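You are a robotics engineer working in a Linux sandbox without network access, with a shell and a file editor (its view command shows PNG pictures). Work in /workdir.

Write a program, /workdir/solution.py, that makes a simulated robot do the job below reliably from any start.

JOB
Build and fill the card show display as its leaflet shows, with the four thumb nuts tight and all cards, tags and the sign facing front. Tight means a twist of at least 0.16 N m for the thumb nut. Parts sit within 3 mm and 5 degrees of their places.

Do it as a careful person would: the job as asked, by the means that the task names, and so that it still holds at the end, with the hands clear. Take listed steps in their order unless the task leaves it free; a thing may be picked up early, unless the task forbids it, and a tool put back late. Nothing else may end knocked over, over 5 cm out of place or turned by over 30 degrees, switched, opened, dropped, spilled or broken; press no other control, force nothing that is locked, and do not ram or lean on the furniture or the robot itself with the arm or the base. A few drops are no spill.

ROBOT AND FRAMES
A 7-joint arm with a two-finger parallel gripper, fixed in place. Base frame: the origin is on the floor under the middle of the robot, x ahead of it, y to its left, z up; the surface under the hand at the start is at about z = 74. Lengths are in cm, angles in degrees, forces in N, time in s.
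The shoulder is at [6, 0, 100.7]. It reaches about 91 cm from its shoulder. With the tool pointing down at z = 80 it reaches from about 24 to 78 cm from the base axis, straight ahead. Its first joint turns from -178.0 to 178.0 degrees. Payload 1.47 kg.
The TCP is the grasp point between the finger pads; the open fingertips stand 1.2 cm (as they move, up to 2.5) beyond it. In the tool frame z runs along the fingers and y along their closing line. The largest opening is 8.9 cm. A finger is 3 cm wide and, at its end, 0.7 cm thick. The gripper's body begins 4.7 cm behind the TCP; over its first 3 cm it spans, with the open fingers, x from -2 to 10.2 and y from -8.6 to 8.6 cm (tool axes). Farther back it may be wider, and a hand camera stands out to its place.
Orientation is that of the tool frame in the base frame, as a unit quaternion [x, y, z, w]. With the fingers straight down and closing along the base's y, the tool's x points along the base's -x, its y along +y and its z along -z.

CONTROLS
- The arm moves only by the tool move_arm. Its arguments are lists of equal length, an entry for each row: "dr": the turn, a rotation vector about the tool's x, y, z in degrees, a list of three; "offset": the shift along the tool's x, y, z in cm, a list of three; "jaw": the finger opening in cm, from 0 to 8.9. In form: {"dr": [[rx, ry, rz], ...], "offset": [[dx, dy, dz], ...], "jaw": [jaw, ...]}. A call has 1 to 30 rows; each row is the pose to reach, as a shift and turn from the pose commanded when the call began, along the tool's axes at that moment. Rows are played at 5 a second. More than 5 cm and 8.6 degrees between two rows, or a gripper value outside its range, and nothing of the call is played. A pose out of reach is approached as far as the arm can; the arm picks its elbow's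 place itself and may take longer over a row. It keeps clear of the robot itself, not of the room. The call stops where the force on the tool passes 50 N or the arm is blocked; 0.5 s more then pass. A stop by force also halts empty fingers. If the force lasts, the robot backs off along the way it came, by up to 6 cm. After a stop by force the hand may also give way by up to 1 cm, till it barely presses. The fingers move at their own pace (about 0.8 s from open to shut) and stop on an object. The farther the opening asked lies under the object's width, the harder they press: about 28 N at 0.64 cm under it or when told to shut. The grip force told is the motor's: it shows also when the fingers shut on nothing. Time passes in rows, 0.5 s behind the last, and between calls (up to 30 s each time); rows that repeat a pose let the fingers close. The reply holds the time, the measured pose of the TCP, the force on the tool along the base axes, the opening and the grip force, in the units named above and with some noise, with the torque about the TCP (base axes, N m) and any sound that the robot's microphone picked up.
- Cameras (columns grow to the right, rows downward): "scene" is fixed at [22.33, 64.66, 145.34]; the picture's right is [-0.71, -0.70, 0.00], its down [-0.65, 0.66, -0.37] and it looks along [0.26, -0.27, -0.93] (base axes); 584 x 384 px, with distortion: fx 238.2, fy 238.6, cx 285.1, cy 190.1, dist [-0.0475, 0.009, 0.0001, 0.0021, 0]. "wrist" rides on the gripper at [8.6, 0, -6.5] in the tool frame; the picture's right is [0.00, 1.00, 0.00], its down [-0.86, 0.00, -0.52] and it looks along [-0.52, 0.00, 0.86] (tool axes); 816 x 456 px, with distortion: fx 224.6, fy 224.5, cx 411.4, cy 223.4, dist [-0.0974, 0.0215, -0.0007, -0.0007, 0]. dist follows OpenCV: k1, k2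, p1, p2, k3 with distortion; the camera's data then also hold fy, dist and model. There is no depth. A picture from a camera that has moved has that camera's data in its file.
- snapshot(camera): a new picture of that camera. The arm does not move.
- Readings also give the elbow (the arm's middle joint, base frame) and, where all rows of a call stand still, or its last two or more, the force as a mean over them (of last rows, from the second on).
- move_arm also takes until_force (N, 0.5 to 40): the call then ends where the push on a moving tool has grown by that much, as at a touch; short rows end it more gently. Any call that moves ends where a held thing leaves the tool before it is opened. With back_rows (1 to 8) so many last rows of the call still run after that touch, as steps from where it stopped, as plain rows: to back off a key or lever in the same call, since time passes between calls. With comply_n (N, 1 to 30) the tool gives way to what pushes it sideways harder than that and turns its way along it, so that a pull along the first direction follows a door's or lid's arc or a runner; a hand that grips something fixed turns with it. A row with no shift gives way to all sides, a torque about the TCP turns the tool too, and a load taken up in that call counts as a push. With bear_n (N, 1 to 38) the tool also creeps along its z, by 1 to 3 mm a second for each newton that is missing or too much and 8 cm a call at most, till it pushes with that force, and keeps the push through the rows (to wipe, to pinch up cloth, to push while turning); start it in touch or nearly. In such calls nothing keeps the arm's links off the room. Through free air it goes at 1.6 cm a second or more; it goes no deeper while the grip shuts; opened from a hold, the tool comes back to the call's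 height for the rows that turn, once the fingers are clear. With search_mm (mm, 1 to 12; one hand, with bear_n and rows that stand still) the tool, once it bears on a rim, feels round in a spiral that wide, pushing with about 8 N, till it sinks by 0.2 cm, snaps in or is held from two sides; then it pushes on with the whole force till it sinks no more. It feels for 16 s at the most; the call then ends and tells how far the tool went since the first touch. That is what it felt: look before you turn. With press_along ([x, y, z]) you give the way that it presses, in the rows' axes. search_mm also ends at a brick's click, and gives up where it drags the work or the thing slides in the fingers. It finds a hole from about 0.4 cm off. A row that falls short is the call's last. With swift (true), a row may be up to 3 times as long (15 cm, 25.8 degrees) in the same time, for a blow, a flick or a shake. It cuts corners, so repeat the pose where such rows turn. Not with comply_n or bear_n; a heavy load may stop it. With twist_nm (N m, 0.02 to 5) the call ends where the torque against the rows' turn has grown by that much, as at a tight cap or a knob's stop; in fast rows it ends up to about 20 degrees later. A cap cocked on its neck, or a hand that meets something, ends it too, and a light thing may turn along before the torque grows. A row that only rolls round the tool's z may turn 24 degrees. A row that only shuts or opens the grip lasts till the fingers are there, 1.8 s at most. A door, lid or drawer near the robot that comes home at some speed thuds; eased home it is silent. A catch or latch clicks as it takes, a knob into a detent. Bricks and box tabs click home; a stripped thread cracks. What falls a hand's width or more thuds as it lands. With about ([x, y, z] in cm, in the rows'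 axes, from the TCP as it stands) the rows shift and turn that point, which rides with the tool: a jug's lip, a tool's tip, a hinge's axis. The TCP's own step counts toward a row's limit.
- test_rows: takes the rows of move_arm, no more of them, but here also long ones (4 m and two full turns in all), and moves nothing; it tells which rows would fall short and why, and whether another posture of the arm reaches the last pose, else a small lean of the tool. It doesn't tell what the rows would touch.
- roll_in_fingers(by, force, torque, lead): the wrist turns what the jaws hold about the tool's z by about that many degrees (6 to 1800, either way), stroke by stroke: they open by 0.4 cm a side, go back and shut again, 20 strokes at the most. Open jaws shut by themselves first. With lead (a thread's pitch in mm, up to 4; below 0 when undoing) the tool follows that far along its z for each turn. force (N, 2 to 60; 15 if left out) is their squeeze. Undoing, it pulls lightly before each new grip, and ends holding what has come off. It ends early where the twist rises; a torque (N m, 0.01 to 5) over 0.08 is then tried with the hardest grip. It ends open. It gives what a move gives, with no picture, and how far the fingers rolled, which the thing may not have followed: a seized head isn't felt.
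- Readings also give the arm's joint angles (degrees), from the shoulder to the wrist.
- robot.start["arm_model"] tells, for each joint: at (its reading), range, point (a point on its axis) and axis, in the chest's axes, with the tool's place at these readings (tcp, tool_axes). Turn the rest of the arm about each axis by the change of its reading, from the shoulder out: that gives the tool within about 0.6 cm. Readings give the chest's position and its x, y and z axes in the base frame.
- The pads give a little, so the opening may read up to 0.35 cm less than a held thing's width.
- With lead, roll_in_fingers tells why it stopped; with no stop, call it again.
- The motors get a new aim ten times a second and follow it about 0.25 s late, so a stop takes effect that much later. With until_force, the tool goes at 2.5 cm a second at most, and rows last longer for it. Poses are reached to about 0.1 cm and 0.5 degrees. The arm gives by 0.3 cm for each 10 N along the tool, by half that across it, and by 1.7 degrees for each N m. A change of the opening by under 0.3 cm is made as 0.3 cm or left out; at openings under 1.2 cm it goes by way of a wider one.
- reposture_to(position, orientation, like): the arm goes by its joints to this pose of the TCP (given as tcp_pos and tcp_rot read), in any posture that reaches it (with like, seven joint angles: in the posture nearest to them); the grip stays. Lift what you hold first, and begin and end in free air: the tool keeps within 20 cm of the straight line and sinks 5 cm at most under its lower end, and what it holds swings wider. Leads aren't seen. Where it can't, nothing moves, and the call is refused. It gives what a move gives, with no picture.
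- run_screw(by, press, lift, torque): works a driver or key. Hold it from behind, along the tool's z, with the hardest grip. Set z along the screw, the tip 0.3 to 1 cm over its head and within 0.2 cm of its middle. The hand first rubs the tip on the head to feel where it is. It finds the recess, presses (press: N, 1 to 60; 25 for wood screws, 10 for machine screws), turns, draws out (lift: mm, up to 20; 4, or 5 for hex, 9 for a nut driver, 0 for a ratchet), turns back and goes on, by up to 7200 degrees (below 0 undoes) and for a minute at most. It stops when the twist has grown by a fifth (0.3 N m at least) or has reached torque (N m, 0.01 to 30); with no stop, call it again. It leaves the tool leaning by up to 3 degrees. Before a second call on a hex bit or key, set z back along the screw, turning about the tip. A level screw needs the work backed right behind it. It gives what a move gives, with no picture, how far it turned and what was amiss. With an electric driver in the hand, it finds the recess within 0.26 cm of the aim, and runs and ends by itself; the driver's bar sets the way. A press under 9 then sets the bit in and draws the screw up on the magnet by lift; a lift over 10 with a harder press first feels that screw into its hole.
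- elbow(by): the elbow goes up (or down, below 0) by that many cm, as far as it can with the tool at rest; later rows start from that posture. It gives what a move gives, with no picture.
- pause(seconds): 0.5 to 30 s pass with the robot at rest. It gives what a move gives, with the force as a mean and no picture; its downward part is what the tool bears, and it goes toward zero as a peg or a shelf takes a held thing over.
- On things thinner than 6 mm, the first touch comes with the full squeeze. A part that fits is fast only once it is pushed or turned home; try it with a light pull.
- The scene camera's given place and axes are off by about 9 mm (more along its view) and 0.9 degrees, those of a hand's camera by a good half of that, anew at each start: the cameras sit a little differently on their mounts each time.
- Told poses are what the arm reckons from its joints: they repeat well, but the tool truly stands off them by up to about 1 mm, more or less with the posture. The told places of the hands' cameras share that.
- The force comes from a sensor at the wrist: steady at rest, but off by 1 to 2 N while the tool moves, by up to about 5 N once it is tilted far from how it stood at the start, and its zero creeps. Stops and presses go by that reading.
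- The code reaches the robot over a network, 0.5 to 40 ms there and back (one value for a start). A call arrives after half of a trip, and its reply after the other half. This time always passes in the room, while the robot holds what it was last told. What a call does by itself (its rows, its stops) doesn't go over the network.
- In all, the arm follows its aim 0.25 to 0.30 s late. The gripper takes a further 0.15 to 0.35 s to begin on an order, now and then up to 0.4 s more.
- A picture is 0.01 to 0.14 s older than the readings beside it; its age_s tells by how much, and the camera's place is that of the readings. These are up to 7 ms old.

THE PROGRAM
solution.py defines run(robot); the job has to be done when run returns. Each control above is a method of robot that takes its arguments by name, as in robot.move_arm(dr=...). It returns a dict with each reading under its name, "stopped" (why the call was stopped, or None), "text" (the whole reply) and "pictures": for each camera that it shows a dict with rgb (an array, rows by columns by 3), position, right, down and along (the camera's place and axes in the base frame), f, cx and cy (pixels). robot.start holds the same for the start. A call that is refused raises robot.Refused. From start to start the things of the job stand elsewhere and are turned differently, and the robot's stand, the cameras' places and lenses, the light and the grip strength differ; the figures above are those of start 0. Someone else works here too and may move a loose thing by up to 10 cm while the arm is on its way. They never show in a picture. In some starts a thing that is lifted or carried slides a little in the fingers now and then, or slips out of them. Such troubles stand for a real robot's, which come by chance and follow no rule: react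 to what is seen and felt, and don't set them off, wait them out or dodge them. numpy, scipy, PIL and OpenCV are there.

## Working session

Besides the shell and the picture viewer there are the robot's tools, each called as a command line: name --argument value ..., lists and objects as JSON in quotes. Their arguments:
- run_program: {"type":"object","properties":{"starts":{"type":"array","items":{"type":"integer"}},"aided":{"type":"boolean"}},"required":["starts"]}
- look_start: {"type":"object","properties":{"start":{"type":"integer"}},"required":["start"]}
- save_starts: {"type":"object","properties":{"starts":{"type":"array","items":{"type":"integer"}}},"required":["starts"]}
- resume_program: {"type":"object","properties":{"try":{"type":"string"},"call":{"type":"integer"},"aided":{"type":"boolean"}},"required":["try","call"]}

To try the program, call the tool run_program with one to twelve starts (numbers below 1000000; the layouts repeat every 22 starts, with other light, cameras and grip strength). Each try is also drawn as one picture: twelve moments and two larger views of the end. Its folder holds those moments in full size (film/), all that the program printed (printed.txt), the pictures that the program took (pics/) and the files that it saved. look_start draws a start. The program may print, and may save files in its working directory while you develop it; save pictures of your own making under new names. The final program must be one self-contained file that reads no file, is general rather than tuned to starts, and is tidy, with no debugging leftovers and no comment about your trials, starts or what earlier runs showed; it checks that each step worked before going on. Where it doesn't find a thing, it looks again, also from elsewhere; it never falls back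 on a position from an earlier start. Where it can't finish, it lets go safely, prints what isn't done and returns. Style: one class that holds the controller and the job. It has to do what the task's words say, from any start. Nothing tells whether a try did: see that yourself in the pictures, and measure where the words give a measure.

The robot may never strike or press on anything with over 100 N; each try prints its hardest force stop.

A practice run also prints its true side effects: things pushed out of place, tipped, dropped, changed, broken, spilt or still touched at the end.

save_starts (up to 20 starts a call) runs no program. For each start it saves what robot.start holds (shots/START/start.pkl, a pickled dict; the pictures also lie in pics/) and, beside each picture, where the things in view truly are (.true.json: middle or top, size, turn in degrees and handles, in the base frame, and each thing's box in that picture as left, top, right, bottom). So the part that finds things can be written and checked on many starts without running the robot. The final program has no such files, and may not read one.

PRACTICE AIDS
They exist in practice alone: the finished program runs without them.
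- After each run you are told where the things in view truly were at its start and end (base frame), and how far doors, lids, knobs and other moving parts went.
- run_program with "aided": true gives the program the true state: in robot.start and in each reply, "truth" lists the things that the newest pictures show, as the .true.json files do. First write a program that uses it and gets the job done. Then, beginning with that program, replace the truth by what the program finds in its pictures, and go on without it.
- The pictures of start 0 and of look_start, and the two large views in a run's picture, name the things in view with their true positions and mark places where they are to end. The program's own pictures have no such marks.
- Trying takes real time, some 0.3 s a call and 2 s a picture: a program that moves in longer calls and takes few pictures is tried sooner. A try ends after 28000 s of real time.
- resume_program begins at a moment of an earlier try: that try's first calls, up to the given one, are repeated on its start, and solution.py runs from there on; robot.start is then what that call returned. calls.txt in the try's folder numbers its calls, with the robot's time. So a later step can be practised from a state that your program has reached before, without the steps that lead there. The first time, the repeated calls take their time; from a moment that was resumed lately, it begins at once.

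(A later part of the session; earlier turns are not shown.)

```bash
cd /workdir; cat src/60_hand.py
```

```text
    # ------------------------------------------------------------------ grasps

    def grasps(self, kind):
        """The usual ways to hold a part: the tool's pose in its frame, its width, the opening before."""
        _, thickness, height = SIZES[kind]
        tip, ways = self.fingertip(thickness), []
        if kind == "nut":
            ways = [(4.0 * abs(x), self.hand((0.0, 0.0, 0.25 + tip), heading) @ self.pose(x))
                    for heading in range(0, 360, 15) for x in (0.0, 0.7, -0.7)]
        for heading, sign in ((0.0, 1.0), (180.0, -1.0)) * (kind != "nut"):
            if kind == "side":
                ways += [(abs(lean) / 5.0, self.hand((2.7, 0.0, 5.9), heading, sign * lean) @ self.pose(z=1.5 - tip))
                         for lean in (0, 10, -10, 20, -20)]
            elif kind == "rail":
                ways += [(abs(x) + 4.0 * (z > 1.0), self.hand((x, 0.0, z + tip), heading))
                         for x in (0.0, 1.5, -1.5, 3.0, -3.0) for z in (0.45, 1.4)]
            elif kind == "card":
                for lean in (0, 10, -10, 20, -20, 30, -30, 45, -45, 60, -60, 75, -75):
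                    pads = self.hand((2.5 * np.sin(np.radians(lean)), 0.0, height - 1.6 - abs(lean) / 75.0),
                                     heading, sign * lean)
                    if sign * lean <= 10:
                        ways.append((abs(lean) / 6.0, pads @ self.pose(z=1.5 - tip)))
            else:
                for lean in (0, 10, -10, 20, -20, 30, -30):
                    low = GRIP_HEIGHT[kind] + 1.5 * abs(np.sin(np.radians(lean)))
                    ways.append((abs(lean) / 4.0, self.hand((0.0, 0.0, low), heading, sign * lean)
                                 @ self.pose(z=-tip)))
        spares = ((0.0, 2.8), (2.0, 1.6)) if kind == "card" else ((0.0, 1.6), (2.0, 0.8))
        return [SimpleNamespace(cost=cost + extra, pose=pose, width=thickness, opening=max(1.8, thickness + spare))
                for cost, pose in ways for extra, spare in spares]

    def strain(self, tool, part, opening, width=None):
        """How awkward it is to take or leave a part at a tool pose; infinite if it can't be."""
        stretch = max(self.stretch(self.shifted(tool, 2.5 * Z)), self.stretch(tool @ self.pose(z=-4.0)))
        if stretch > ARM_SPAN - 0.3 or tool[2, 2] > -0.2 or abs(tool[2, 1]) > (0.9 if part.kind == "rail" else 0.7):
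            return np.inf
        shut = self.clearance([tool], width or SIZES[part.kind][1], but=[part])[0]
        gaps = self.clearance([tool, self.shifted(tool, 0.9 * Z)], opening, but=[part])
        angles = self.posture(tool) if min(shut, gaps[0]) >= 0.1 else None
        if angles is None or angles[5] < 5.0 or abs(angles[4]) > 130.0:
            return np.inf
        roll = max(abs(angles[6]), abs(angles[6] + self.wrap(self.wrist_roll(tool) - angles[6])))
        if roll > 165.0 and self.lean(tool) > STEEP:
            return np.inf
        failed = sum(norm(self.between(other, tool) / np.repeat([15.0, 20.0], 3)) < 1.0 for other in self.unreached)
        return (6.0 * max(0.0, 1.0 - gaps[1]) + max(0.0, roll - 145.0) / 15.0 + roll / 200.0 + 30.0 * failed
                + max(0.0, angles[3] - 140.0) / 4.0 + max(0.0, 20.0 - angles[5]) / 2.0
                + 0.7 * max(0.0, stretch - ARM_SPAN + 3.0))

    def seat_strain(self, tool, part):
        """The strain of leaving a part; a nut's strokes should swing the camera past the robot."""
        strain = self.strain(tool, part, self.release_opening(part))
        return strain + (abs(self.wrist_roll(tool) + 90.0) / 10.0 if part.kind == "nut" else 0.0)

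    def best_grasp(self, part, seats, start=None):
        """The cost of the cheapest usual grasp that takes a part to one of seats, and that grasp."""
        start = part.pose if start is None else start
        best = np.inf, None
        for grasp in sorted(self.grasps(part.kind), key=lambda grasp: grasp.cost):
            cost = grasp.cost
            if cost < best[0]:
                cost += self.strain(start @ grasp.pose, part, grasp.opening)
            if cost < best[0] and seats:
                cost += min(self.seat_strain(seat @ grasp.pose, part) for seat in seats)
            if cost < best[0]:
                best = cost, grasp
        return best

    @staticmethod
    def release_opening(part):
        return max(1.8, SIZES[part.kind][1] + 1.0)

    # ------------------------------------------------------------------ seats

    def stud(self, side, level):
        x, z = STUDS[level == "upper"]
        return self.carry(self.named[side + " side"].pose, np.array([x, 0.0, z]))

    def seat(self, step):
        """The pose in which a step's part ends, from where its carriers are now."""
        name, kind, carrier, x, y = step
        base = self.named[carrier].pose
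        if kind == "side":
            return base @ self.pose(x, y, PLINTH_TOP - ENTRY[kind], 90.0)
        if kind == "rail":
            left, right = (self.stud(side, name.split()[0]) for side in ("left", "right"))
            return self.pose(*(left + right) / 2, np.degrees(np.arctan2(*(right - left)[1::-1])))
        if kind == "nut":
            level, side, _ = name.split()
            return self.pose(*self.stud(side, level) + SIZES["rail"][2] * Z)
        return base @ self.pose(x, y, PLINTH_TOP - ENTRY[kind])

    def twins(self, kind, pose):
        """The poses that are as good as this one."""
        count = {"rail": 2, "nut": 24}.get(kind, 1)
        return [pose @ self.pose(yaw=360.0 * i / count) for i in range(count)]

    # ------------------------------------------------------------------ taking and setting down

    def update(self, thing, views, rough=False):
        """Refits a standing thing, with all it carries; tells whether it is where it was."""
        probe = self.probe(thing)
        support = self.refit(probe, views, rough)
        moved = self.between(thing.pose, probe.pose)
        self.log("  update", thing.name or thing.kind, support, self.support(probe, views, True), moved)
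        if (support < (0.35 if thing.kind == "nut" else 0.5) or norm(moved[:2]) > 0.9
                or self.support(probe, views, crosswise=True) < 0.35):
            return False
        self.relocate(thing, probe.pose)
        return True

    def watch(self, view, slack=0.4):
        """Refits the held part in the fingers, where it may have swung, sunk or slid aside by slack."""
        probe, tips = self.probe(self.held), view.tool @ self.pose(z=self.fingertip(self.width) - 0.3)
        probe.pose = view.tool @ self.grip
        self.sweep(probe, [view], (slack, 0, 1.0, 0, 10.0, 0), (5, 1, 11, 1, 21, 1), tips, 1.5)
        support = self.fit(probe, [view], (slack / 4, 0.05, 0.2, 0.2, 1.0, 0.2), tips)
        self.log("  watch", support, self.support(probe, [view], True), self.between(view.tool @ self.grip, probe.pose), self.chk())
        if support > 0.5:
            self.grip = inv(view.tool) @ probe.pose

    def held_by_faces(self):
        return self.width == SIZES[self.held.kind][1]

    def station_of(self, thing):
        return thing if thing.carrier is None else self.station_of(thing.carrier)

    def behind(self, part, grasp):
        """How far a part reaches back from the TCP in a grasp."""
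        return -self.carry(inv(grasp.pose), part.shape.edges[:, :3])[:, 2].min()

    def approach(self, part, grasp):
        """Brings the open hand over a part and makes sure of its place."""
        self.log("pick", part.name, grasp.pose[:3, 3], -(part.pose @ grasp.pose)[2, :3], grasp.width, grasp.opening)
        self.jaw = grasp.opening
        back = self.behind(part, grasp) + 5.5 + STUD_LENGTH * (part.kind == "side")
        self.travel(self.within_reach(part.pose @ grasp.pose @ self.pose(z=-back)))
        view = self.look()
        if part.carrier is None and not self.update(part, [view], rough=part.pose[2, 2] > 0.7):
            self.lost = part
            raise RuntimeError("it isn't where it was")
        if part.carrier is not None and not self.align(self.station_of(part), [view]):
            self.search(self.station_of(part))
            raise RuntimeError("its tray isn't where it was")

    def feel_ground(self, goal, grasp):
        """The goal, at the height where the shut fingertips just clear what the part lies on."""
        if not self.slide(-1.2 * Z, 0.05, until_force=2.5):
            return goal
        growth = (self.fingertip(grasp.width) - self.fingertip(grasp.opening)) * -goal[2, 2]
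        self.log("  ground", self.tool()[2, 3] + growth + 0.05 - goal[2, 3], *self.fm())
        return self.shifted(goal, (self.tool()[2, 3] + growth + 0.05 - goal[2, 3]) * Z)

    def pick(self, part, grasp):
        """Grips a part and lifts it; the opening tells whether the fingers have it."""
        self.approach(part, grasp)
        goal = part.pose @ grasp.pose
        under = self.clearance([self.shifted(goal, -0.15 * Z)], grasp.width, but=[part])[0]
        thin = part.carrier is None and under < 0.0
        self.travel(goal @ self.pose(z=-self.behind(part, grasp) - 3.3))
        missed = self.move(self.shifted(goal, 0.5 * thin * Z), 0.4, until_force=6.0)
        if not missed:
            goal = self.feel_ground(goal, grasp) if thin else goal
            self.home_in(goal)
            self.set_jaw(0.0)
            self.log("  gripped", self.opening(), *self.fm(), self.between(goal, self.tool()), np.array(self.now["joint angles"]))
            missed = not 0.9 * grasp.width - 0.08 < self.opening() < grasp.width + 0.15
        if missed:
            self.set_jaw(grasp.opening)
            self.move(self.within_reach(self.aim @ self.pose(z=-4.0)), 1.0)
            self.lost = part
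            raise RuntimeError("the fingers missed it")
        slip = self.between(self.tool(), goal) * [1.0, 0.0, 1.0, 0.0, 1.0, 0.0]
        self.held, self.grip, self.width, part.carrier = part, self.twists(slip) @ inv(grasp.pose), grasp.width, None
        self.draw_out(HOLDER_DEPTH.get(part.kind, 0.5) + 0.8)
        self.log("  lifted", self.opening(), *self.fm(), self.chk())

    def draw_out(self, height):
        """Lifts the held part straight up. Where it binds the hand gives way, and at last lets go."""
        top = self.aim[2, 3] + height
        for _ in range(4):
            if not self.slide((top - self.aim[2, 3]) * Z, 0.2, comply_n=2.0, until_force=4.0):
                return
            self.log("  binds", top - self.aim[2, 3], *self.fm())
            self.rows(np.zeros((5, 6)), comply_n=2.0)
        self.drop_hold()
        raise RuntimeError("it is stuck")

    def drop_hold(self):
        """Lets the held part go where it is; how it comes to lie is then to be seen."""
        part, self.held.pose = self.held, self.tool() @ self.grip
        self.release(part, self.width)
        self.travel(self.vantage(self.carry(part.pose, self.weight_point(part)), 26.0))
        self.lost = part

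    def above(self, seat, height, x=0.0, y=0.0):
        """The tool's pose that holds the part over a seat, x along it and y across it."""
        across = seat[:3, 1]
        return self.shifted(seat, x * np.cross(across, Z) + y * across + height * Z) @ inv(self.grip)

    def height_over(self, seat):
        return (self.tool() @ self.grip - seat)[2, 3]

    def hover(self, seat, carrier, entry):
        """Brings the held part over seat(), as seen from there; gives that seat."""
        part, station = self.held, self.station_of(carrier)
        twin = min(self.twins(part.kind, np.eye(4)),
                   key=lambda twin: self.seat_strain(seat() @ twin @ inv(self.grip), part))
        for _ in range(3):
            self.travel(self.within_reach(self.above(seat() @ twin, entry + 8.0)))
            if self.align(station, [self.look()]):
                break
            self.search(station)
        else:
            raise RuntimeError(f"the {station.name} isn't where it is seen")
        self.travel(self.above(seat() @ twin, entry + (2.5 if part.kind in HOLDER_DEPTH else 1.8)))
        view = self.look()
        self.log("  held", self.chk())
        if part.kind == "rail" or not self.held_by_faces():
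            self.watch(view)
        self.align(station, [view], 0.15)
        if carrier.kind == "rail":
            self.update(carrier, [view])
        return seat() @ twin

    @staticmethod
    def corners(part):
        length, _, height = SIZES[part.kind]
        return np.array([(x, 0.0, z) for x in (-length / 2, length / 2) for z in (0.0, height)])

    @staticmethod
    def weight_point(part):
        return np.array([0.8, 0.0, 2.9]) if part.kind == "side" else SIZES[part.kind][2] / 2 * Z

    def touch_rim(self, seat, rim, pitch, gap):
        """Touches down beside the slot with the held part pitched; gives its supposed pose then."""
        pose = seat @ self.pose(pitch=pitch)
        lowest = self.carry(pose, self.corners(self.held))[:, 2].min()
        if self.move(self.above(pose, rim + gap - lowest, y=RIM_ASIDE[self.held.kind]), 1.0, until_force=6.0):
            raise RuntimeError("it met something")
        if not self.slide(-(gap + 0.8 + abs(pitch) / 5.0) * Z, 0.08, until_force=3.0):
            raise RuntimeError("the slot's rim isn't felt")
        touch = self.tool() @ self.grip
        self.slide((0.5 + abs(pitch) / 5.0) * Z, 0.5)
        return touch

    def feel_foot(self, seat, entry, gap, thorough):
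        """Feels how far the held part has slid and swung in the fingers, by its foot's corners."""
        corners, pitches = self.corners(self.held), np.arange(-6.0, 6.1, 0.25)
        rim = self.carry(seat, corners)[:, 2].min() + entry
        weight = self.weight_point(self.held)
        swings = [self.pose(*weight, pitch=pitch) @ self.pose(*-weight) for pitch in pitches]
        for _ in range(5):
            touches, pitch = [self.touch_rim(seat, rim, 0.0, gap)], 0.0
            slid = self.carry(touches[0], corners)[:, 2].min() - rim
            self.log("  rim", slid, self.chk())
            if self.held.kind != "nut" and self.held_by_faces() and (thorough or slid > 0.12):
                touches += [self.touch_rim(seat, rim + slid, pitch, 0.7) for pitch in (6.0, -6.0)]
                lowest = np.array([[self.carry(touch @ swing, corners)[:, 2].min() for touch in touches]
                                   for swing in swings])
                best = np.argmin(lowest.std(1) + 0.002 * np.abs(pitches))
                self.grip, slid, pitch = self.grip @ swings[best], lowest[best].mean() - rim, pitches[best]
                self.log("  swung", pitch, lowest[best] - rim)
            self.grip = inv(self.tool()) @ self.shifted(self.tool() @ self.grip, -slid * Z)
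            self.log("  felt", self.chk())
            if abs(pitch) < 3.0:
                return
            gap, thorough = 1.0, True

    def tap_in(self, seat, entry, taps, home):
        """Taps the held part round its seat till it goes in, and pushes it down to home."""
        jams = 0
        for x, y in taps:
            self.home_in(self.above(seat, entry + 0.35, x, y))
            self.slide(-0.9 * Z, 0.05, until_force=4.5)
            self.log("  tap", np.array([x, y]), self.height_over(seat) - entry)
            if self.height_over(seat) < entry - 0.13:
                self.slide(-(self.height_over(seat) + 0.5) * Z, 0.1, until_force=6.5, comply_n=2.0)
                self.log("  home", self.between(seat, self.tool() @ self.grip), *self.fm())
                if self.height_over(seat) < home:
                    return True
            depth = entry - self.height_over(seat)
            self.draw_out(max(0.3, depth + 0.35))
            jams += depth > 0.4
            if jams == 2 or depth < -0.2:
                break
        return False

    def slot_in(self, seat, entry):
        """Stands the held side, card, tag or sign in its slot."""
        rounds = [TAPS[:9], TAPS[:25], TAPS[:25], TAPS] if self.held_by_faces() else [EDGE_TAPS]
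        for attempt, taps in enumerate(rounds):
            self.feel_foot(seat, entry, 2.5, attempt > 0)
            if self.tap_in(seat, entry, taps, 0.25):
                return
            self.draw_out(2.2)
        raise RuntimeError("it doesn't go into its slot")

    def set_rail(self, seat):
        """Taps the held rail round its studs till both are in its holes, and pushes it down.

        With one end on a stud's top it can swing in the fingers unfelt, so a picture has to tell.
        """
        entry = ENTRY["rail"]
        for x, y, yaw in RAIL_TAPS:
            self.home_in(self.above(seat @ self.pose(yaw=yaw), entry + 0.35, x, y), 0.07, 0.25)
            self.slide(-0.9 * Z, 0.05, until_force=4.5)
            if self.height_over(seat) < entry - 0.13:
                self.slide((entry - 0.6 - self.height_over(seat)) * Z, 0.05, until_force=5.0)
                self.watch(self.look(), 0.04)
            depth, tilt = entry - self.height_over(seat), STUD_SPAN * abs((self.tool() @ self.grip)[2, 0])
            self.log("  tap", np.array([x, y, yaw]), depth, tilt, self.chk())
            if depth - tilt > 0.27:
                for force in (6.5, 15.0):
                    self.slide(-(self.height_over(seat) + 0.5) * Z, 0.1, until_force=force, comply_n=2.0)
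                    self.log("  home", self.between(seat, self.tool() @ self.grip), *self.fm())
                    if self.height_over(seat) < HOME["rail"]:
                        return
                break
            self.draw_out(max(0.3, depth + tilt + 0.35))
            if depth < -0.2:
                break
        raise RuntimeError("it doesn't go onto its studs")

    def start_nut(self, seat):
        """Sets the held nut on the first turn of its stud."""
        self.feel_foot(seat, ENTRY["nut"], 1.5, False)
        if not self.tap_in(seat, ENTRY["nut"], TAPS[:9], HOME["nut"]):
            self.home_in(self.above(seat, ENTRY["nut"] + 0.3))
            self.rows(np.zeros((3, 6)), bear_n=8.0, search_mm=4.0)
            self.log("  search", self.between(seat, self.tool() @ self.grip))
            if self.height_over(seat) > HOME["nut"]:
                raise RuntimeError("it doesn't go onto its stud")

    def tighten(self, nut):
        """Rolls a started nut down its stud, and makes sure that it takes the twist."""
        self.jaw = SIZES["nut"][1] + 1.2
        goal = min((self.hand(nut.pose[:3, 3] + (0.85 + self.fingertip(2.4)) * Z, heading)
                    for heading in range(0, 360, 15)), key=lambda tool: self.seat_strain(tool, nut))
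        self.travel(self.shifted(goal, 3.5 * Z))
        if self.move(goal, 0.5, until_force=6.0):
            raise RuntimeError("the fingers met something")
        self.home_in(goal)
        for _ in range(6):
            reply = self.call("roll_in_fingers", by=1800.0, force=15.0, torque=NUT_TWIST, lead=1.0)
            self.log("  roll", reply["text"].split("]]")[-1].split("\n"), self.between(nut.pose, self.tool()))
            if reply["stopped"]:
                self.set_jaw(0.0)
                nut.loose = not self.move(self.aim @ self.pose(yaw=12.0), twist_nm=PROOF_TWIST)
                self.log("  tight", not nut.loose, *self.fm())
                self.set_jaw(SIZES["nut"][1] + 1.0)
                if not nut.loose:
                    return self.release(nut, SIZES["nut"][1])
        raise RuntimeError("it doesn't get tight")

    def release(self, part, width):
        """Opens a little first, so that the fingers steady the part, and draws the hand back."""
        self.held = None
        if part.kind in HOLDER_DEPTH:
            self.set_jaw(width + 0.3)
            self.call("pause", seconds=0.5)
        self.set_jaw(np.clip(width + 1.0, 1.8, OPEN))
        self.move(self.within_reach(self.aim @ self.pose(z=-7.0 if part.kind == "side" else -4.0)), 1.0)

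    # ------------------------------------------------------------------ standing parts steady

    @staticmethod
    def sway(part, lean, height):
        """How far back a flat part is at some height when it leans on its slot's rim."""
        return np.sign(lean) * PLAY / 2 + (height - ENTRY[part.kind]) * np.tan(np.radians(lean))

    def nudge(self, part, tool, lean):
        """The tool's pose, shifted across a flat part so that one finger pushes it to this lean."""
        _, thickness, height = SIZES[part.kind]
        local, opening, way = inv(part.pose) @ tool, self.release_opening(part), np.sign(lean)
        pad = self.carry(local, np.array([
            (x, -way * np.sign(local[1, 1]) * opening / 2, self.fingertip(opening) - back)
            for x in (-1.4, 1.4) for back in np.linspace(0.1, 3.0, 30)]))
        pad = pad[pad[:, 2] < height]
        gaps = way * (self.sway(part, lean, pad[:, 2]) - pad[:, 1]) - thickness / 2
        return self.shifted(tool, way * gaps.min() * part.pose[:3, 1])

    def straddle(self, part):
        """A free tool pose with the fingertips on both sides of a flat part's top, or None."""
        opening, height = self.release_opening(part), SIZES[part.kind][2]
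        options = []
        for heading, roll, tilt in itertools.product((0.0, 180.0), (0, 15, 25, 32, 40, -15, -25, -32, -40),
                                                     (0, 10, -10, 20, -20)):
            tips = self.pose(roll=roll) @ self.hand((0.0, 0.0, 0.0), heading, tilt)
            tips[2, 3] = height - 0.65 - opening / 2 * abs(tips[2, 1]) + 1.3 * abs(tips[2, 0])
            options.append((abs(roll) / 4.0 + abs(tilt) / 4.0,
                            part.pose @ tips @ self.pose(z=-self.fingertip(opening))))
        best = np.inf, None
        for cost, tool in sorted(options, key=lambda option: option[0]):
            if cost < best[0]:
                cost += self.strain(tool, part, opening)
            if cost < best[0]:
                way = [self.nudge(part, tool, lean) for lean in self.leans(part)] + [tool @ self.pose(z=-3.0)]
                if self.clearance(way, opening, but=[part]).min() > 0.25:
                    best = cost, tool
        return best[1]

    @staticmethod
    def full_lean(part):
        return np.degrees(PLAY / ENTRY[part.kind])

    def leans(self, part):
        return -0.75 * self.full_lean(part), RESTING_LEAN[part.kind]

    def steady(self, part, tool, top, trim):
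        """Leaves a flat part, whose top stands off by top, resting lightly on its slot's back rim.

        Bolt upright it only balances on its thin foot, and the least jolt would tip it as far as
        the slot lets it. A push to the front levers its foot to the back; then it is pushed back,
        farther by trim.
        """
        tool = (self.nudge(part, tool, 0.01) + self.nudge(part, tool, -0.01)) / 2
        start = self.shifted(tool, top * part.pose[:3, 1])
        self.jaw, self.disturbed = self.release_opening(part), True
        self.travel(self.within_reach(start @ self.pose(z=-3.0)))
        if self.move(start, 0.5, until_force=4.0):
            raise RuntimeError("the fingers met something")
        for lean in self.leans(part):
            goal = self.shifted(self.nudge(part, tool, lean), (lean > 0.0) * trim * part.pose[:3, 1])
            self.move(goal, 0.15, until_force=4.0)
            self.log("  nudge", lean, self.between(goal, self.tool())[:3], self.chk(part))
        self.move(self.shifted(tool, self.sway(part, lean, SIZES[part.kind][2]) * part.pose[:3, 1]), 0.3)
        self.move(self.within_reach(self.aim @ self.pose(z=-4.0)), 1.0)

    def stance(self, part, views, least):
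        """How far back the top of a part in its seat stands off, or None if it isn't seen there."""
        self.align(self.station_of(part), views, 0.3)
        pivot, found = part.pose @ self.pose(z=ENTRY[part.kind] / 2), []
        for lean in np.linspace(-1.0, 1.0, 13) if part.kind in FLAT else [0.0]:
            probe = self.probe(part)
            probe.pose = pivot @ self.pose(roll=lean * self.full_lean(part)) @ inv(pivot) @ part.pose
            if part.kind not in FLAT:
                self.sweep(probe, views, (0, 0, 0.3, 0, 0, 0), (1, 1, 5, 1, 1, 1))
            support = self.fit(probe, views, (0.1, 0.05, 0.15, 0.1 + 0.9 * (part.kind in FLAT), 0.3, 0.5), pivot)
            found.append((support, self.between(part.pose, probe.pose @ self.pose(z=SIZES[part.kind][2]))[1]))
        support, top = max(found)
        self.log("  stance", part.name, support, top, self.chk(part))
        return top if support > least else None

    def over(self, part):
        """A free tool pose just above a part, with the camera in line with it, or None."""
        tools = [part.pose @ self.hand((0.0, 0.0, part.shape.boxes[:, 1, 2].max() + height), heading)
                 for heading in (0.0, 180.0) for height in (5.5, 7.5)]
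        tools = [tool for tool in map(self.within_reach, tools)
                 if self.clearance([tool], self.jaw)[0] > 1.2 and self.stretch(tool) > ARM_FOLD]
        return min(tools, default=None, key=lambda tool: self.strain(tool, part, self.jaw) + tool[2, 3] / 2.0
                   + norm(self.between(self.aim, tool)[3:]) / 60.0)

    def examine(self, part, count=3):
        """The stance of a part in its seat. From above alone, a thin top's two edges look alike."""
        tool, views, top = self.over(part), [], None
        if tool is not None:
            self.travel(tool)
            views.append(self.look())
        if views and part.kind not in ("side", "tag", "sign"):
            top = self.stance(part, views, 0.75)
        if top is None:
            views += self.sights(part, count - len(views))
            top = self.stance(part, views, 0.36 if part.kind == "side" else 0.5)
        if top is None:
            self.lost = self.named.pop(part.name)
            raise RuntimeError("it isn't seen in its place")
        return top

    def inspect(self, part):
        """Makes sure that a part sits in its seat, and sets it right; one that still leans stays loose."""
        top, trim = self.examine(part), 0.0
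        if part.kind not in FLAT:
            return
        for lean in [GOOD_LEAN[part.kind]] * 4 + [LEAN_LIMIT[part.kind]] * 5:
            limit = self.sway(part, lean, SIZES[part.kind][2])
            tool = self.straddle(part) if part.loose or abs(top) > limit else None
            if tool is None:
                break
            self.steady(part, tool, top, trim)
            top, part.loose = self.examine(part), False
            trim = np.clip(trim - 0.04 * np.sign(top), -0.15, 0.15)
        limit = self.sway(part, LEAN_LIMIT[part.kind], SIZES[part.kind][2])
        part.loose = abs(top) > limit and abs(self.examine(part, 5)) > limit
```

```bash
cd /workdir; cat src/65_detour.py src/70_job.py src/90_run.py; cat dev/debug.py dev/off.py dev/rs.sh dev/build.sh dev/sum.sh dev/lv.sh dev/cl.sh dev/r1.py
```

```text
    # ------------------------------------------------------------------ detours
    # A part that no usual grasp takes to its seat is first set down elsewhere, turned as needed.

    def odd_grasps(self, part):
        """Ways to hold a part between any two opposite faces, at any angle."""
        low, high = np.array(CORES.get(part.kind, part.shape.boxes[0]))
        own, grasps = [(part.shape.boxes, np.eye(4))], []
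        pad = np.stack(np.meshgrid(np.arange(-1.475, 1.5, 0.05), 0.0, np.arange(-2.975, 0.0, 0.05)), -1).reshape(-1, 3)
        for axis in GRIP_AXES[part.kind]:
            width, (closing, first, second) = (high - low)[axis], np.roll(np.eye(3), -axis, axis=0)
            ticks = [(a - 0.7, a + 0.06, b - 0.06, b + 0.7) if b - a < 1.6 else np.linspace(a + 0.3, b - 0.3, 7)
                     for a, b in zip(low, high)]
            ticks[axis] = [(low + high)[axis] / 2]
            opening = np.clip(width + 0.9, 1.8, OPEN)
            hands = [[(self.hand_boxes(gap), self.pose(z=-back))] for gap, back in ((width + 0.1, 0.0), (opening, 2.5))]
            for angle, corner, side in itertools.product(np.radians(range(0, 360, 15)), itertools.product(*ticks),
                                                         (1.5, -1.5)):
                tips, ahead = np.eye(4), np.cos(angle) * first + np.sin(angle) * second
                tips[:3] = np.c_[np.cross(closing, ahead), closing, ahead, corner + side * np.cross(closing, ahead)]
                points = self.carry(tips, pad)
                touched = points[((points > low) & (points < high)).all(1)]
                if len(touched) < 16 or part.kind == "nut" and np.ptp(touched[:, 1]) < 0.85:
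                    continue
                cost = 6.0 + 20.0 / np.sqrt(len(touched)) + 0.4 * norm(touched.mean(0) - self.weight_point(part))
                poses = [tips @ self.pose(z=-self.fingertip(width), yaw=yaw) for yaw in (0.0, 180.0)]
                grasps += [SimpleNamespace(cost=cost, pose=pose, width=width, opening=opening) for pose in poses
                           if all(self.gaps([pose], hand, own)[0] > 0.02 for hand in hands)]
        return grasps

    def free_spots(self, tray, part):
        """The two places on a tray with the most room for a part."""
        grid = np.stack(np.meshgrid(np.arange(-12.5, 12.6, 0.5), np.arange(-15.5, 15.6, 0.5), TRAY_TOP), -1)[:, :, 0]
        bare = np.abs(self.heights(self.carry(tray.pose, grid), part) - self.table - TRAY_TOP) < 0.3
        room, spots = cv2.distanceTransform(bare.astype(np.uint8), cv2.DIST_L2, 5), []
        for _ in range(2):
            spots.append(grid.reshape(-1, 3)[room.argmax()])
            room[norm(grid - spots[-1], axis=2) < 7.0] = 0.0
        return spots

    def rests(self, part):
        """Where a part can be left: on which tray, in which pose there, and how deep in a slot."""
        rests = []
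        slot_kinds = [(part.kind, 0.0)] + [("tag", 90.0), ("tag", -90.0)] * (part.kind == "sign")
        for (kind, pitch), yaw in itertools.product(slot_kinds, (0.0, 180.0)):
            tray, slots = self.free_slots(kind, part)
            rests += [SimpleNamespace(tray=tray, pose=slot @ self.stood(part.kind, yaw=yaw, pitch=pitch),
                                      depth=HOLDER_DEPTH[kind]) for slot in slots]
        rolls = {"nut": (0.0, 90.0), "rail": (0.0,)}.get(part.kind, (90.0, -90.0))
        for tray in map(self.named.get, STATIONS[1:]):
            for spot, roll, yaw in itertools.product(self.free_spots(tray, part), rolls, range(0, 360, 45)):
                pose = self.pose(*spot + 0.3 * (part.kind == "nut") * Z) @ self.stood(part.kind, yaw=yaw, roll=roll)
                lifted = self.shifted(tray.pose @ pose, 0.7 * Z)
                if self.room(part, [lifted])[0] > 0.5:
                    rests.append(SimpleNamespace(tray=tray, pose=pose, depth=0.0))
        return rests

    def drags(self, part):
        """Where the shut fingers can drag a flat part that lies, and their pose on it."""
        if part.kind not in FLAT or abs(part.pose[2, 1]) < 0.8:
            return []
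        middle, outline = self.weight_point(part), part.shape.edges[:, :3]
        point, yaw = self.carry(part.pose, middle), self.yaw_of(part.pose)
        level = self.pose(yaw=yaw, roll=np.copysign(90.0, part.pose[2, 1]))
        level = self.shifted(level, point - self.carry(level, middle))
        tools = [self.hand(point + SIZES[part.kind][1] / 2 * Z, yaw + heading, tilt) @ self.pose(z=-self.fingertip(0.0))
                 for heading in range(0, 360, 90) for tilt in (0.0, 20.0)]
        strains = [self.strain(self.shifted(tool, 0.6 * Z), part, 0.0) + 5.0 * abs(tool[2, 0]) for tool in tools]
        drags = []
        for heading, length in itertools.product(range(0, 360, 45), (1.0, 1.5, 2.0, 2.5, 3.5)):
            shift = length * self.pose(yaw=yaw + heading)[:3, 0]
            ground = self.heights(self.carry(level, outline) + shift, part)
            drop = (ground.max() + SIZES[part.kind][1] / 2 - point[2]) * Z
            way = [self.shifted(level, share * shift + drop + 0.1 * Z) for share in np.linspace(0.0, 1.0, 8)]
            gaps = self.room(part, way)
            if drop[2] < 0.1 and (ground > ground.max() - 0.05).mean() > 0.7 and np.diff(gaps).min() > -0.02:
                cost, best = min((strain + self.strain(self.shifted(tool, shift + drop + 0.6 * Z), part, 0.0), number)
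                                 for number, (strain, tool) in enumerate(zip(strains, tools)))
                drags.append(SimpleNamespace(cost=25.0 + cost, pose=self.shifted(level, shift + drop),
                                             tool=tools[best], shift=shift))
        return drags

    def drag(self, part, way):
        """Drags a lying part into the open with the shut fingers."""
        self.jaw = 0.0
        self.travel(self.shifted(way.tool, 3.0 * Z))
        if not self.slide(-4.0 * Z, 0.1, until_force=3.0):
            raise RuntimeError("it isn't felt where it is seen")
        self.slide(way.shift, 0.25, bear_n=3.5)
        self.log("  dragged", self.between(self.shifted(way.tool, way.shift), self.tool()), *self.fm())
        self.slide(3.0 * Z, 1.0)
        part.pose, self.lost = way.pose, part

    def lean_costs(self, tools):
        """A rough cost of many tool poses, from how they lean; infinite near the table."""
        lean, roll = self.lean(tools), np.degrees(np.abs(tools[..., 2, 1]))
        boxes = self.hand_boxes(OPEN)[[0, 1, -3, -1]]
        boxes[:2, :, 1] = 0.0
        upward = tools[..., 2, None, None, :3]
        lowest = tools[..., 2, 3] + (upward * boxes).min(-2).sum(-1).min(-1)
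        possible = (lean < 76.0) & (roll < 35.0) & (lowest > self.table)
        return np.where(possible, (lean / 30.0) ** 2 + (roll / 12.0) ** 2, np.inf)

    def has_room(self, part, pose, grasp):
        """Whether the open hand gets to a part at some pose, and away again."""
        tools = [self.shifted(pose @ grasp.pose, 0.08 * Z) @ self.pose(z=-back) for back in (0.0, 3.0, 7.0)]
        return (self.clearance(tools, grasp.opening, but=[part]) > (0.1, 0.3, 0.3)).all()

    def detour_strain(self, part, pose, grasp):
        if not self.has_room(part, pose, grasp):
            return np.inf
        return self.strain(self.shifted(pose @ grasp.pose, 0.08 * Z), part, grasp.opening, grasp.width)

    @staticmethod
    def cheapest_chain(costs, fees, finish):
        """Pairs of place and grasp, taking and leaving in turn, from a start to a rest with a finish.

        The first rows of costs are the rests, one for each finish; the others are the starts.
        """
        rests, arrivals, value = len(finish), [], finish
        for _ in range(3):
            arrivals.append(costs[:rests] + value[:, None])
            departures = (costs + arrivals[-1].min(0) + fees).min(1)
            value = np.minimum(finish, departures[:rests])
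        place, chain = rests + departures[rests:].argmin(), []
        for arrival in arrivals[::-1] if np.isfinite(departures[place]) else ():
            onward = costs[place] + arrival.min(0) + fees
            if chain and finish[place] <= onward.min():
                break
            chain += [(place, onward.argmin()), (arrival[:, onward.argmin()].argmin(), onward.argmin())]
            place = chain[-1][0]
        return chain

    def plan_detour(self, part, seats):
        """The start, first grasp and first rest (None for a seat) of the cheapest chain to a seat.

        Strains are worked out only for the chain that looks best, till one holds up or none is left.
        """
        grasps, rests = self.grasps(part.kind) + self.odd_grasps(part), self.rests(part)
        starts = [SimpleNamespace(cost=0.0, pose=pose, tool=None) for pose in self.twins(part.kind, part.pose)[::3]]
        starts += self.drags(part)
        poses = [rest.tray.pose @ rest.pose for rest in rests]
        finish = np.array([self.best_grasp(part, seats, pose)[0] for pose in poses] + [0.0] * len(seats))
        poses = np.array(poses + seats + [start.pose for start in starts])
        costs = self.lean_costs(poses[:, None] @ np.array([grasp.pose for grasp in grasps])) + 2.0
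        costs[len(rests):len(finish)] += [15.0 if grasp.width == SIZES[part.kind][1] else np.inf for grasp in grasps]
        costs[len(finish):] += [[start.cost] for start in starts]
        fees = np.array([grasp.cost for grasp in grasps]) + 10.0 + self.dice.random(len(grasps))
        checked, letdowns = set(), np.zeros(len(poses))
        while len(finish) and (chain := self.cheapest_chain(costs, fees, finish)):
            if checked.issuperset(chain):
                self.log("  plan", len(checked), *["%d:%.1f+%.0f w%.1f l%d" % (p, costs[p, g], fees[g], grasps[g].width, np.degrees(np.arcsin((poses[p] @ grasps[g].pose)[2, 0]))) for p, g in chain], finish[chain[-1][0]])
                (start, grasp), (rest, _) = chain[:2]
                return starts[start - len(finish)], grasps[grasp], rests[rest] if rest < len(rests) else None
            for place, grasp in set(chain) - checked:
                checked.add((place, grasp))
                costs[place, grasp] += self.detour_strain(part, poses[place], grasps[grasp]) - 2.0
                letdowns[place] += np.isinf(costs[place, grasp])
                if np.isinf(costs[place, grasp]) and letdowns[place] == 20:
                    costs[place] = [cost if np.isfinite(cost) and self.has_room(part, poses[place], other) else np.inf
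                                    for cost, other in zip(costs[place], grasps)]
        return None

    def make_room(self, fallen):
        """Picks up the nearest part in a holder that has a free slot farther from a fallen one."""
        point = self.carry(fallen.pose, self.weight_point(fallen))
        stock = [t for t in self.standing(fallen) if t.carrier is self.named["card tray"]]
        for part in sorted(stock, key=lambda t: norm(t.pose[:3, 3] - point)):
            tray, slots = self.free_slots(part.kind, part)
            depth, distance = HOLDER_DEPTH[part.kind], norm(part.pose[:3, 3] - point)
            for slot in sorted(slots, key=lambda slot: -norm((tray.pose @ slot)[:3, 3] - point)):
                pose, grasp = tray.pose @ slot, self.best_grasp(part, [tray.pose @ slot])[1]
                free = self.room(part, [self.shifted(pose, (depth + 0.5) * Z)])[0] > 0.3
                if distance < min(15.0, norm(pose[:3, 3] - point) - 1.0) and free and grasp is not None:
                    self.log("  make room", part.name, slot[:3, 3])
                    self.detour = SimpleNamespace(tray=tray, pose=slot, depth=depth)
                    return self.pick(part, grasp)
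        raise RuntimeError("it can't be grasped where it is")

    def plan_tipping(self, rail):
        """A grasp, and a rest past the tipping point, that roll a rail on its side or back onward."""
        quarters = round(np.degrees(np.arctan2(*rail.pose[2, 1:3])) / 90.0)
        lying, tray = self.stood("rail", roll=90.0 * quarters), self.named["kit tray"]
        width, height = SIZES["rail"][1:][::(-1) ** abs(quarters)]
        grasps = [SimpleNamespace(cost=abs(x), width=width, opening=width + 1.0, pose=inv(lying)
                                  @ self.hand((x, 0.0, height - 1.1 + self.fingertip(width)), heading))
                  for x in (0.0, 2.5, -2.5) for heading in (0.0, 180.0)]
        for grasp in grasps:
            grasp.cost += self.detour_strain(rail, rail.pose, grasp)
        line, options = np.outer(np.linspace(-14.0, 14.0, 15), X), []
        for way, yaw, x in itertools.product({1: (-1.0,), -1: (1.0,)}.get(quarters, (1.0, -1.0)),
                                             (90.0, -90.0), np.arange(-11.5, 11.6, 0.5)):
            edge = self.pose(x, yaw=yaw)
            edge[2, 3] = self.heights(self.carry(tray.pose @ edge, line), rail).max() - tray.pose[2, 3]
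            tilted, fallen = (edge @ self.pose(roll=way * angle) @ self.pose(y=way * width / 2) @ lying
                              for angle in (np.degrees(np.arctan2(width, height)) + 7.0, 90.0))
            ends = [self.shifted(tray.pose @ pose, 0.6 * Z) for pose in (tilted, fallen)]
            if edge[2, 3] < 2.2 and self.room(rail, ends).min() > 0.4:
                under = self.heights(self.carry(tray.pose @ edge, line - way * (height / 2 + 0.7) * Y), rail)
                fee = 5.0 * (edge[2, 3] - TRAY_TOP) + 10.0 * (under.max() < tray.pose[2, 3] + edge[2, 3] - 0.3)
                options += [(grasp.cost + fee + self.detour_strain(rail, tray.pose @ tilted, grasp), grasp, tilted)
                            for grasp in sorted(grasps, key=lambda grasp: grasp.cost)[:3]]
        cost, grasp, pose = min(options, key=lambda option: option[0], default=(np.inf, None, None))
        if np.isinf(cost):
            raise RuntimeError("it can't be rolled upright")
        self.log("  tipping", quarters, cost, self.between(np.eye(4), pose), sum(np.isfinite(o[0]) for o in options))
        return grasp, SimpleNamespace(tray=tray, pose=pose, depth=0.0)

    def put(self, rest):
        """Sets the held part down on a rest; where it has come to lie is then to be seen."""
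        seat = self.hover(lambda: rest.tray.pose @ rest.pose, rest.tray, rest.depth)
        if rest.depth:
            self.slot_in(seat, rest.depth)
        elif not self.slide(-5.0 * Z, 0.1, until_force=3.0):
            raise RuntimeError("the tray isn't felt")
        self.drop_hold()

    # ------------------------------------------------------------------ the job

    def take_as_placed(self, part, step):
        self.named[step[0]], part.name, part.carrier, part.pose = part, step[0], self.named[step[2]], self.seat(step)
        part.loose = part.kind in FLAT + ("nut",)

    def place(self, step):
        """Puts the held part in its seat and lets go."""
        part, kind = self.held, step[1]
        seat = self.hover(lambda: self.seat(step), self.named[step[2]], ENTRY[kind])
        if kind == "nut":
< truncated lines 228-256 >
...n_detour(part, seats)
            if plan is None:
                return self.make_room(part)
            start, grasp, self.detour = plan
            if start.tool is not None:
                return self.drag(part, start)
            part.pose = start.pose
        self.pick(part, grasp)

    def attempt(self, step):
        """Takes a step on from wherever it stands."""
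        for _ in range(20):
            if self.lost is not None:
                self.find_lost(step)
            elif step[0] in self.named:
                part = self.named[step[0]]
                if part.kind == "nut" and part.loose:
                    self.tighten(part)
                return self.inspect(part)
            elif self.held is None:
                self.fetch(step)
            elif self.detour is None:
                self.place(step)
            else:
                self.put(self.detour)
        raise RuntimeError("it doesn't come to stand right")

    def back_off(self):
        """Frees the hand after something went wrong."""
        if self.held is not None:
            return self.draw_out(4.0)
        if self.lost is None:
            self.set_jaw(min(OPEN, self.opening() + 1.2 * (self.jaw == 0.0)))
        self.move(self.within_reach(self.shifted(self.tool(), 4.0 * Z)), 1.0)

    def persist(self, task, action):
        """Carries out an action; where it goes wrong, backs off and takes it up again."""
        for tries in range(10):
            try:
                if tries:
                    self.back_off()
                return action()
            except TROUBLES as trouble:
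                self.log("RETRY", str(trouble) if type(trouble) is RuntimeError else traceback.format_exc(), self.trouble())
                reason = trouble
        raise RuntimeError(f"{task}, {reason}")

    def do(self, step):
        self.log("STEP", step[0])
        self.persist(f"at the {step[0]}", lambda: self.attempt(step))

    def look_over(self):
        """Checks the cards, the tags and the sign again, till a round finds nothing to set right."""
        for _ in range(4):
            self.disturbed = False
            for step in reversed(STEPS):
                if step[1] in FLAT:
                    self.do(step)
            if not self.disturbed:
                return

    def let_go(self):
        """Sets down what the hand holds: on the handiest rest, or else right where it is."""
        part = self.held
        grasp = SimpleNamespace(pose=inv(self.grip), width=self.width, opening=min(OPEN, self.width + 1.0))
        rests = sorted(self.rests(part), key=lambda rest: self.detour_strain(part, rest.tray.pose @ rest.pose, grasp))
        for rest in rests[:2]:
            with contextlib.suppress(*TROUBLES):
                if self.held is not None:
                    self.put(rest)
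        if self.held is not None:
            self.slide((self.table - self.aim[2, 3]) * Z, 0.3, until_force=3.0)
            self.drop_hold()

    def run(self):
        """Takes the leaflet's steps, looks the filled display over and stands clear."""
        try:
            self.persist("while looking round", self.explore)
            for step in STEPS:
                self.do(step)
            self.look_over()
        except RuntimeError as trouble:
            print(f"Stopped: {trouble}.")
        undone = [name for name, *_ in STEPS if name not in self.named or self.named[name].loose]
        print(f"Not done: {', '.join(undone)}." if undone else "The display is built and filled.")
        with contextlib.suppress(*TROUBLES):
            if self.held is not None:
                self.let_go()
        with contextlib.suppress(*TROUBLES):
            self.unwind(25.0)


def run(robot):
    DisplayBuilder(robot).run()


import pickle, time, os, sys, traceback
class Dbg(DisplayBuilder):
    nview=0
    def log(s,*a):
        with open('log.txt','a') as f: print('[%.0f]'%s.now['clock'],*[np.array2string(x,precision=2,suppress_small=True,max_line_width=250) if isinstance(x,np.ndarray) else (round(float(x),3) if isinstance(x,(float,np.floating)) else x) for x in a],file=f)
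    ncall=0
    def call(s,control,**a):
        try: r=super().call(control,**a)
        except RuntimeError as e:
            with open('rec.pkl','ab') as f: pickle.dump((control,a,str(e)),f)
            raise
        s.ncall+=1
        with open('rec.pkl','ab') as f:
            if s.ncall==1: pickle.dump(dict(s.robot.start),f)
            pickle.dump((control,a,dict(r,held=s.held and (s.held.kind,s.held.name,s.grip),jaw=s.jaw,mount_error=s.mount_error,table=s.table,world=s.snapshot_world() if control=='snapshot' else None)),f)
        with open('calls.log','a') as f:
            print(s.ncall,control,sys._getframe(2).f_code.co_name,{k:(v if k not in('dr','offset','jaw') else (len(v),np.round(v[-1],2).tolist())) for k,v in a.items()},'|',' ; '.join(l for l in r['text'].split('\n') if not l.startswith(('chest','elbow','joints allow'))),file=f)
        return r
    def save(s,tag):
        d={k:v for k,v in s.__dict__.items() if k not in('robot','now','view')}
        pickle.dump(d,open('state_%s.pkl'%tag,'wb')); s.log('SAVED',tag,'call',s.ncall)
    @classmethod
    def resume(cls,robot,path):
        s=cls.__new__(cls); s.__dict__.update(pickle.load(open(path,'rb'))); s.robot=robot; s.now=robot.start; s.ncall=0; s.patch(); s.view=s.make_view(pickle.load(open('/workdir/'+path.split('/workdir/')[-1].rsplit('/',1)[0]+'/rec.pkl','rb'))['pictures']['wrist']); return s
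    def patch(s):
        s.shapes=s.make_shapes()
        for t in s.things: t.shape=s.shapes[t.kind]
        for k,v in dict(dice=np.random.default_rng(1),width=0.0,detour=None,unreached=[],disturbed=False).items(): s.__dict__.setdefault(k,v)
    toss=None
    def pick(s,part,grasp):
        super().pick(part,grasp)
        if s.toss is None or s.detour is not None: return
        (lift,*a),s.toss=s.toss,None
        s.slide(lift*Z,1.5); s.move(s.aim@s.twists(a))
        part.pose=s.tool()@s.grip; s.held=None; s.lost=part; s.jaw=s.width+1.5
        s.rows(np.array([[0,0,-1.5*i,0,0,0] for i in (0,0,0,1,2,3)],float))
        raise RuntimeError('TOSSED')
    T={}
    def do(s,step):
        tag=step[0].replace(' ','_'); first=not os.path.exists('state_%s.pkl'%tag)
        if first and STEPS.index(step) in s.T: s.toss=s.T[STEPS.index(step)]
        super().do(step)
        if first: s.save(tag)
    def explore(s): super().explore(); s.save('explored')
    def look_over(s): s.log('TILTS',s.tilts()); super().look_over(); s.log('END',s.tilts(),[t.name for t in s.things if t.loose])
    def put(s,rest):
        super().put(rest); s.nt+=1; s.save('put%d'%s.nt)
    def find_lost(s,step):
        super().find_lost(step); s.nt+=1; s.save('found%d'%s.nt)
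    def true(s,word,near=None):
        L=[t for t in s.now.get('truth') or [] if word in t['name']]
        if not L: return None
        near=s.tool()[:3,3] if near is None else near
        return min(L,key=lambda t:norm(np.array(t['centre'])-near))
    WORD={'side':'stepped','rail':'rail','nut':'nut','card':'card slab','tag':'tag','sign':'sign'}
    def chk(s,part=None):
        pose=s.tool()@s.grip if part is None else part.pose; part=part or s.held
        c=s.carry(pose,np.array([0,0,part.shape.boxes[:,1,2].max()/2])); t=s.true(s.WORD[part.kind],c)
        if not t: return 'T:-'
        d=(np.array(t['centre'])-[0,0,TABLE-s.table]-c)@pose[:3,:3]
        return 'T:%.1f %.1f %.1f tilt %d%s'%(*d,t['tilt'],' !!' if norm(d)>.4 or t['tilt']>2 else '')
    def snapshot_world(s):
        ix=lambda c: None if c is None else [i for i,t in enumerate(s.things) if t is c][0]
        return [(t.kind,t.name,t.pose,ix(t.carrier),t is s.held,t is s.lost) for t in s.things]
    nt=0
    def trouble(s):
        s.nt+=1; s.save('retry%d'%s.nt); return [(t['name'],t['centre'],t['yaw'],t['tilt']) for t in s.now.get('truth') or [] if t['tilt']>8 and 'rail' not in t['name']]
    def fm(s): return np.array(s.now.get('mean force',s.now['wrist_force'])),np.array(s.now['moment'])
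    def tilts(s):
        T={}
        for c in ('scene','wrist'):
            for t in s.robot.snapshot(camera=c).get('truth') or []: T[t['name'][:3]]=t['tilt']
            s.ncall+=1
            with open('rec.pkl','ab') as f: pickle.dump(('x',{},'-'),f)
            with open('calls.log','a') as f: print(s.ncall,'tilts',file=f)
        return ' '.join('%s%d'%kv for kv in T.items() if kv[1])
import sys,pickle,json,time; sys.path.insert(0,'/workdir/dev')
import os; os.system('cat /workdir/src/*.py > /tmp/m$$; mv /tmp/m$$ /workdir/dev/main.py')
from main import *
np.set_printoptions(precision=2,suppress=True,linewidth=200)
class Fake:
    class Refused(Exception): pass
    def __init__(s,st): s.start=st
MOUNT=np.eye(4); MOUNT[:3,:3]=np.array([[0,1,0],[-.856,0,-.517],[-.517,0,.856]]).T; MOUNT[:3,3]=[8.625,0,-6.455]
def mk(s): return DisplayBuilder(Fake(pickle.load(open(f'/workdir/shots/{s%22}/start.pkl','rb'))))
def vw(b,path):
    v=b.make_view(pickle.load(open(path,'rb'))['pictures']['wrist']); v.tool=v.told@inv(MOUNT); return v
def truth(s):
    th={}
    for c in ('scene','wrist'):
        for t in json.load(open(f'/workdir/shots/{s%22}/pics/000_{c}.true.json'))['things']: th[(t['name'],tuple(t['centre']))]=t
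    return list(th.values())
def draw(b,view,things,size=(800,450),crop=None):
    U=[];G=[]
    for t in things:
        P,uv,n,br=b.seen_edges(t,view)
        if len(P):
            o,c=b.nearest_edges(view,uv,n,br,1.5); U.append(uv); G.append((abs(o)<.8)&(c>view.faint))
    U=np.vstack(U+[np.zeros((0,2))]);G=np.hstack(G+[[]])
    lo,hi=(np.maximum(U.min(0)-12,0),np.minimum(U.max(0)+12,[816,456])) if len(U) and crop is None else (np.array([0,0]),np.array([816,456])) if crop in (None,'all') else (np.array(crop[:2]),np.array(crop[2:]))
    k=min(size[0]/(hi[0]-lo[0]),size[1]/(hi[1]-lo[1]))
    im=cv2.warpAffine(np.clip(view.image[...,::-1],0,255).astype(np.uint8),np.array([[k,0,-k*lo[0]],[0,k,-k*lo[1]]],float),size,flags=cv2.INTER_CUBIC)
    for a,g in zip(U,G): cv2.circle(im,tuple(np.round((a-lo)*k).astype(int)),1,(0,255,0) if g else (0,0,255),-1)
    return im
def sheet(ims,cols=2,name='a'):
    ims=list(ims)
    while len(ims)%cols: ims.append(ims[0]*0)
    cv2.imwrite(f'/workdir/view/{name}.png',np.vstack([np.hstack(ims[i:i+cols]) for i in range(0,len(ims),cols)]))

DisplayBuilder.log=lambda s,*a: print(*[np.round(x,2) if isinstance(x,(np.ndarray,float)) else x for x in a])
def records(run):
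    R=[]
    with open(f'/workdir/runs/{run}/rec.pkl','rb') as f:
        while True:
            try: R.append(pickle.load(f))
            except EOFError: return R
def load(run):
    """builder and views (by call number)"""
    R=records(run); b=DisplayBuilder(Fake(R[0])); V={}
    for i,(c,a,r) in enumerate(R[1:],1):
        if isinstance(r,str): continue
        if 'tcp_pos' in r: b.now=r
        if c=='snapshot' and 'wrist' in r['pictures']: V[i]=b.make_view(r['pictures']['wrist']); V[i].truth=r.get('truth')
    return b,V
def raw(v,size=(800,447)): return cv2.resize(np.clip(v.image[...,::-1],0,255).astype(np.uint8),size)
def tr(run,name,lo=0,hi=9999):
    last=None
    for i,x in enumerate(records(run)[1:],1):
        r=x[2]
        if lo<=i<=hi and not isinstance(r,str) and r.get('truth'):
            t=[(t['centre'],t['yaw'],t['tilt']) for t in r['truth'] if name in t['name']]
            if t!=last: print(i,x[0],r.get('clock'),r.get('tcp_pos'),t)
            last=t
def state(run,tag):
    import re
    n=int(re.search(r'SAVED %s call (\d+)'%tag,open(f'/workdir/runs/{run}/log.txt').read()).group(1))
    b=DisplayBuilder.__new__(DisplayBuilder); b.__dict__.update(pickle.load(open(f'/workdir/runs/{run}/state_{tag}.pkl','rb')))
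    with open(f'/workdir/runs/{run}/rec.pkl','rb') as f:
        for i in range(n+1):
            r=pickle.load(f)
            if i and not isinstance(r[2],str) and 'tcp_pos' in r[2]: b.now=r[2]
    b.robot=Fake(None); b.chk=lambda *a:''; return b
def setworld(b,r):
    W=r['world']; b.things=[b.new_thing(w[0],w[2],w[1]) for w in W]; b.named={t.name:t for t in b.things if t.name}; b.held=b.lost=None
    for t,w in zip(b.things,W):
        t.carrier=None if w[3] is None else b.things[w[3]]
        if w[4]: b.held=t; b.grip=r['held'][2]
        if w[5]: b.lost=t
    b.mount_error=r['mount_error']; b.table=r['table']
def snaps(run):
    R=records(run); b=DisplayBuilder(Fake(R[0])); b.chk=lambda *a:''
    for i,(c,a,r) in enumerate(R[1:],1):
        if isinstance(r,str): continue
        if 'tcp_pos' in r: b.now=r
        if c=='snapshot':
            setworld(b,r); v=b.make_view(r['pictures']['wrist']); v.truth=r.get('truth'); v.n=i; v.r=r; yield b,v
#!/bin/bash
# rs.sh run tag "python body" : builds a resume program and prints the call to resume at
cd /workdir
n=$(grep "SAVED $2 call" runs/$1/log.txt | awk '{print $NF}'); off=$(( $(grep -c '^ *[0-9]' runs/$1/calls.txt) - $(wc -l < runs/$1/calls.log) ))
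cat > dev/r2.py <<F
def run(robot):
    b=Dbg.resume(robot,'/workdir/runs/$1/state_$2.pkl')
    def go(i,toss=None): b.toss=toss; b.do(STEPS[i])
    try:
        $3
    except Exception: b.log('FAIL',traceback.format_exc()); print(traceback.format_exc()[-200:])
F
dev/build.sh dev/r2.py; echo "resume $1 at $((n+off))"; grep "SAVED $2 call" runs/$1/log.txt; grep "^ *$((n+off))\b" runs/$1/calls.txt | cut -c1-60
#!/bin/bash
# usage: build.sh [extra dev file]
cd /workdir; cat src/*.py > dev/main.py
if [ -n "$1" ]; then cat dev/main.py dev/debug.py "$@" > solution.py; else grep -v '^ *self\.log(' dev/main.py > solution.py; fi
python3 -c "import ast;ast.parse(open('solution.py').read())"
#!/bin/bash
# sum.sh prefix : the troubles of each run
cd /workdir; for d in runs/$1*; do echo "== ${d#runs/} taps: $(awk '/STEP/{if(n)printf "%d ",n; n=0} / tap /{n++} END{print n}' $d/log.txt)"; grep -e STEP -e RETRY -e FAIL -e SEARCH -e fallen -e squared -e ' search ' -e END -e TILTS -e Error $d/log.txt | awk '/STEP/{s=$0; sub(/.*STEP /,"",s); next} {print s": "$0}' | sed -e 's/Traceback.*//;s/  */ /g;s/\[ /[/g;s/ \]/]/g;s/\([ [-]\)0\./\1./g' | cut -c1-170 | head -${2:-12}; done
#!/bin/bash
# lv.sh run [pattern] : short log
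/workdir/dev/lg.sh $1 "${2:-STEP}" "$3" | grep -v -e align -e SAVED -e ' held ' -e nudge -e ' felt ' -e ' update ' -e '^$' | sed -e 's/^\[\([0-9]*\)\]/\1/' -e 's/\(gripped [^ ]*\) \[[^]]*\] \[[^]]*\] \[[^]]*\]/\1/' -e 's/\(lifted [^ ]*\) \[[^]]*\] \[[^]]*\]/\1/' -e 's/\(home \[[^]]*\]\).*/\1/' | cut -c1-${W:-150}
#!/bin/bash
# cl.sh run from to
sed -n "$2,$3p" /workdir/runs/$1/calls.log | grep -v -e ' pause ' -e ' snapshot ' | sed -e 's/tcp_rot[^;]*;//' -e 's/joint angles[^;]*//' -e "s/'offset'/o/;s/'dr'/r/;s/'jaw'/j/;s/move_arm //;s/wrist_force/F/;s/moment/M/;s/gripper_width/w/;s/finger_force/ff/;s/tcp_pos/p/;s/clock/t/" | cut -c1-${4:-420}
def run(robot):
    b=Dbg(robot)
    try: b.run()
    except Exception: b.log('FAIL',traceback.format_exc()); print(traceback.format_exc()[-100:])
```

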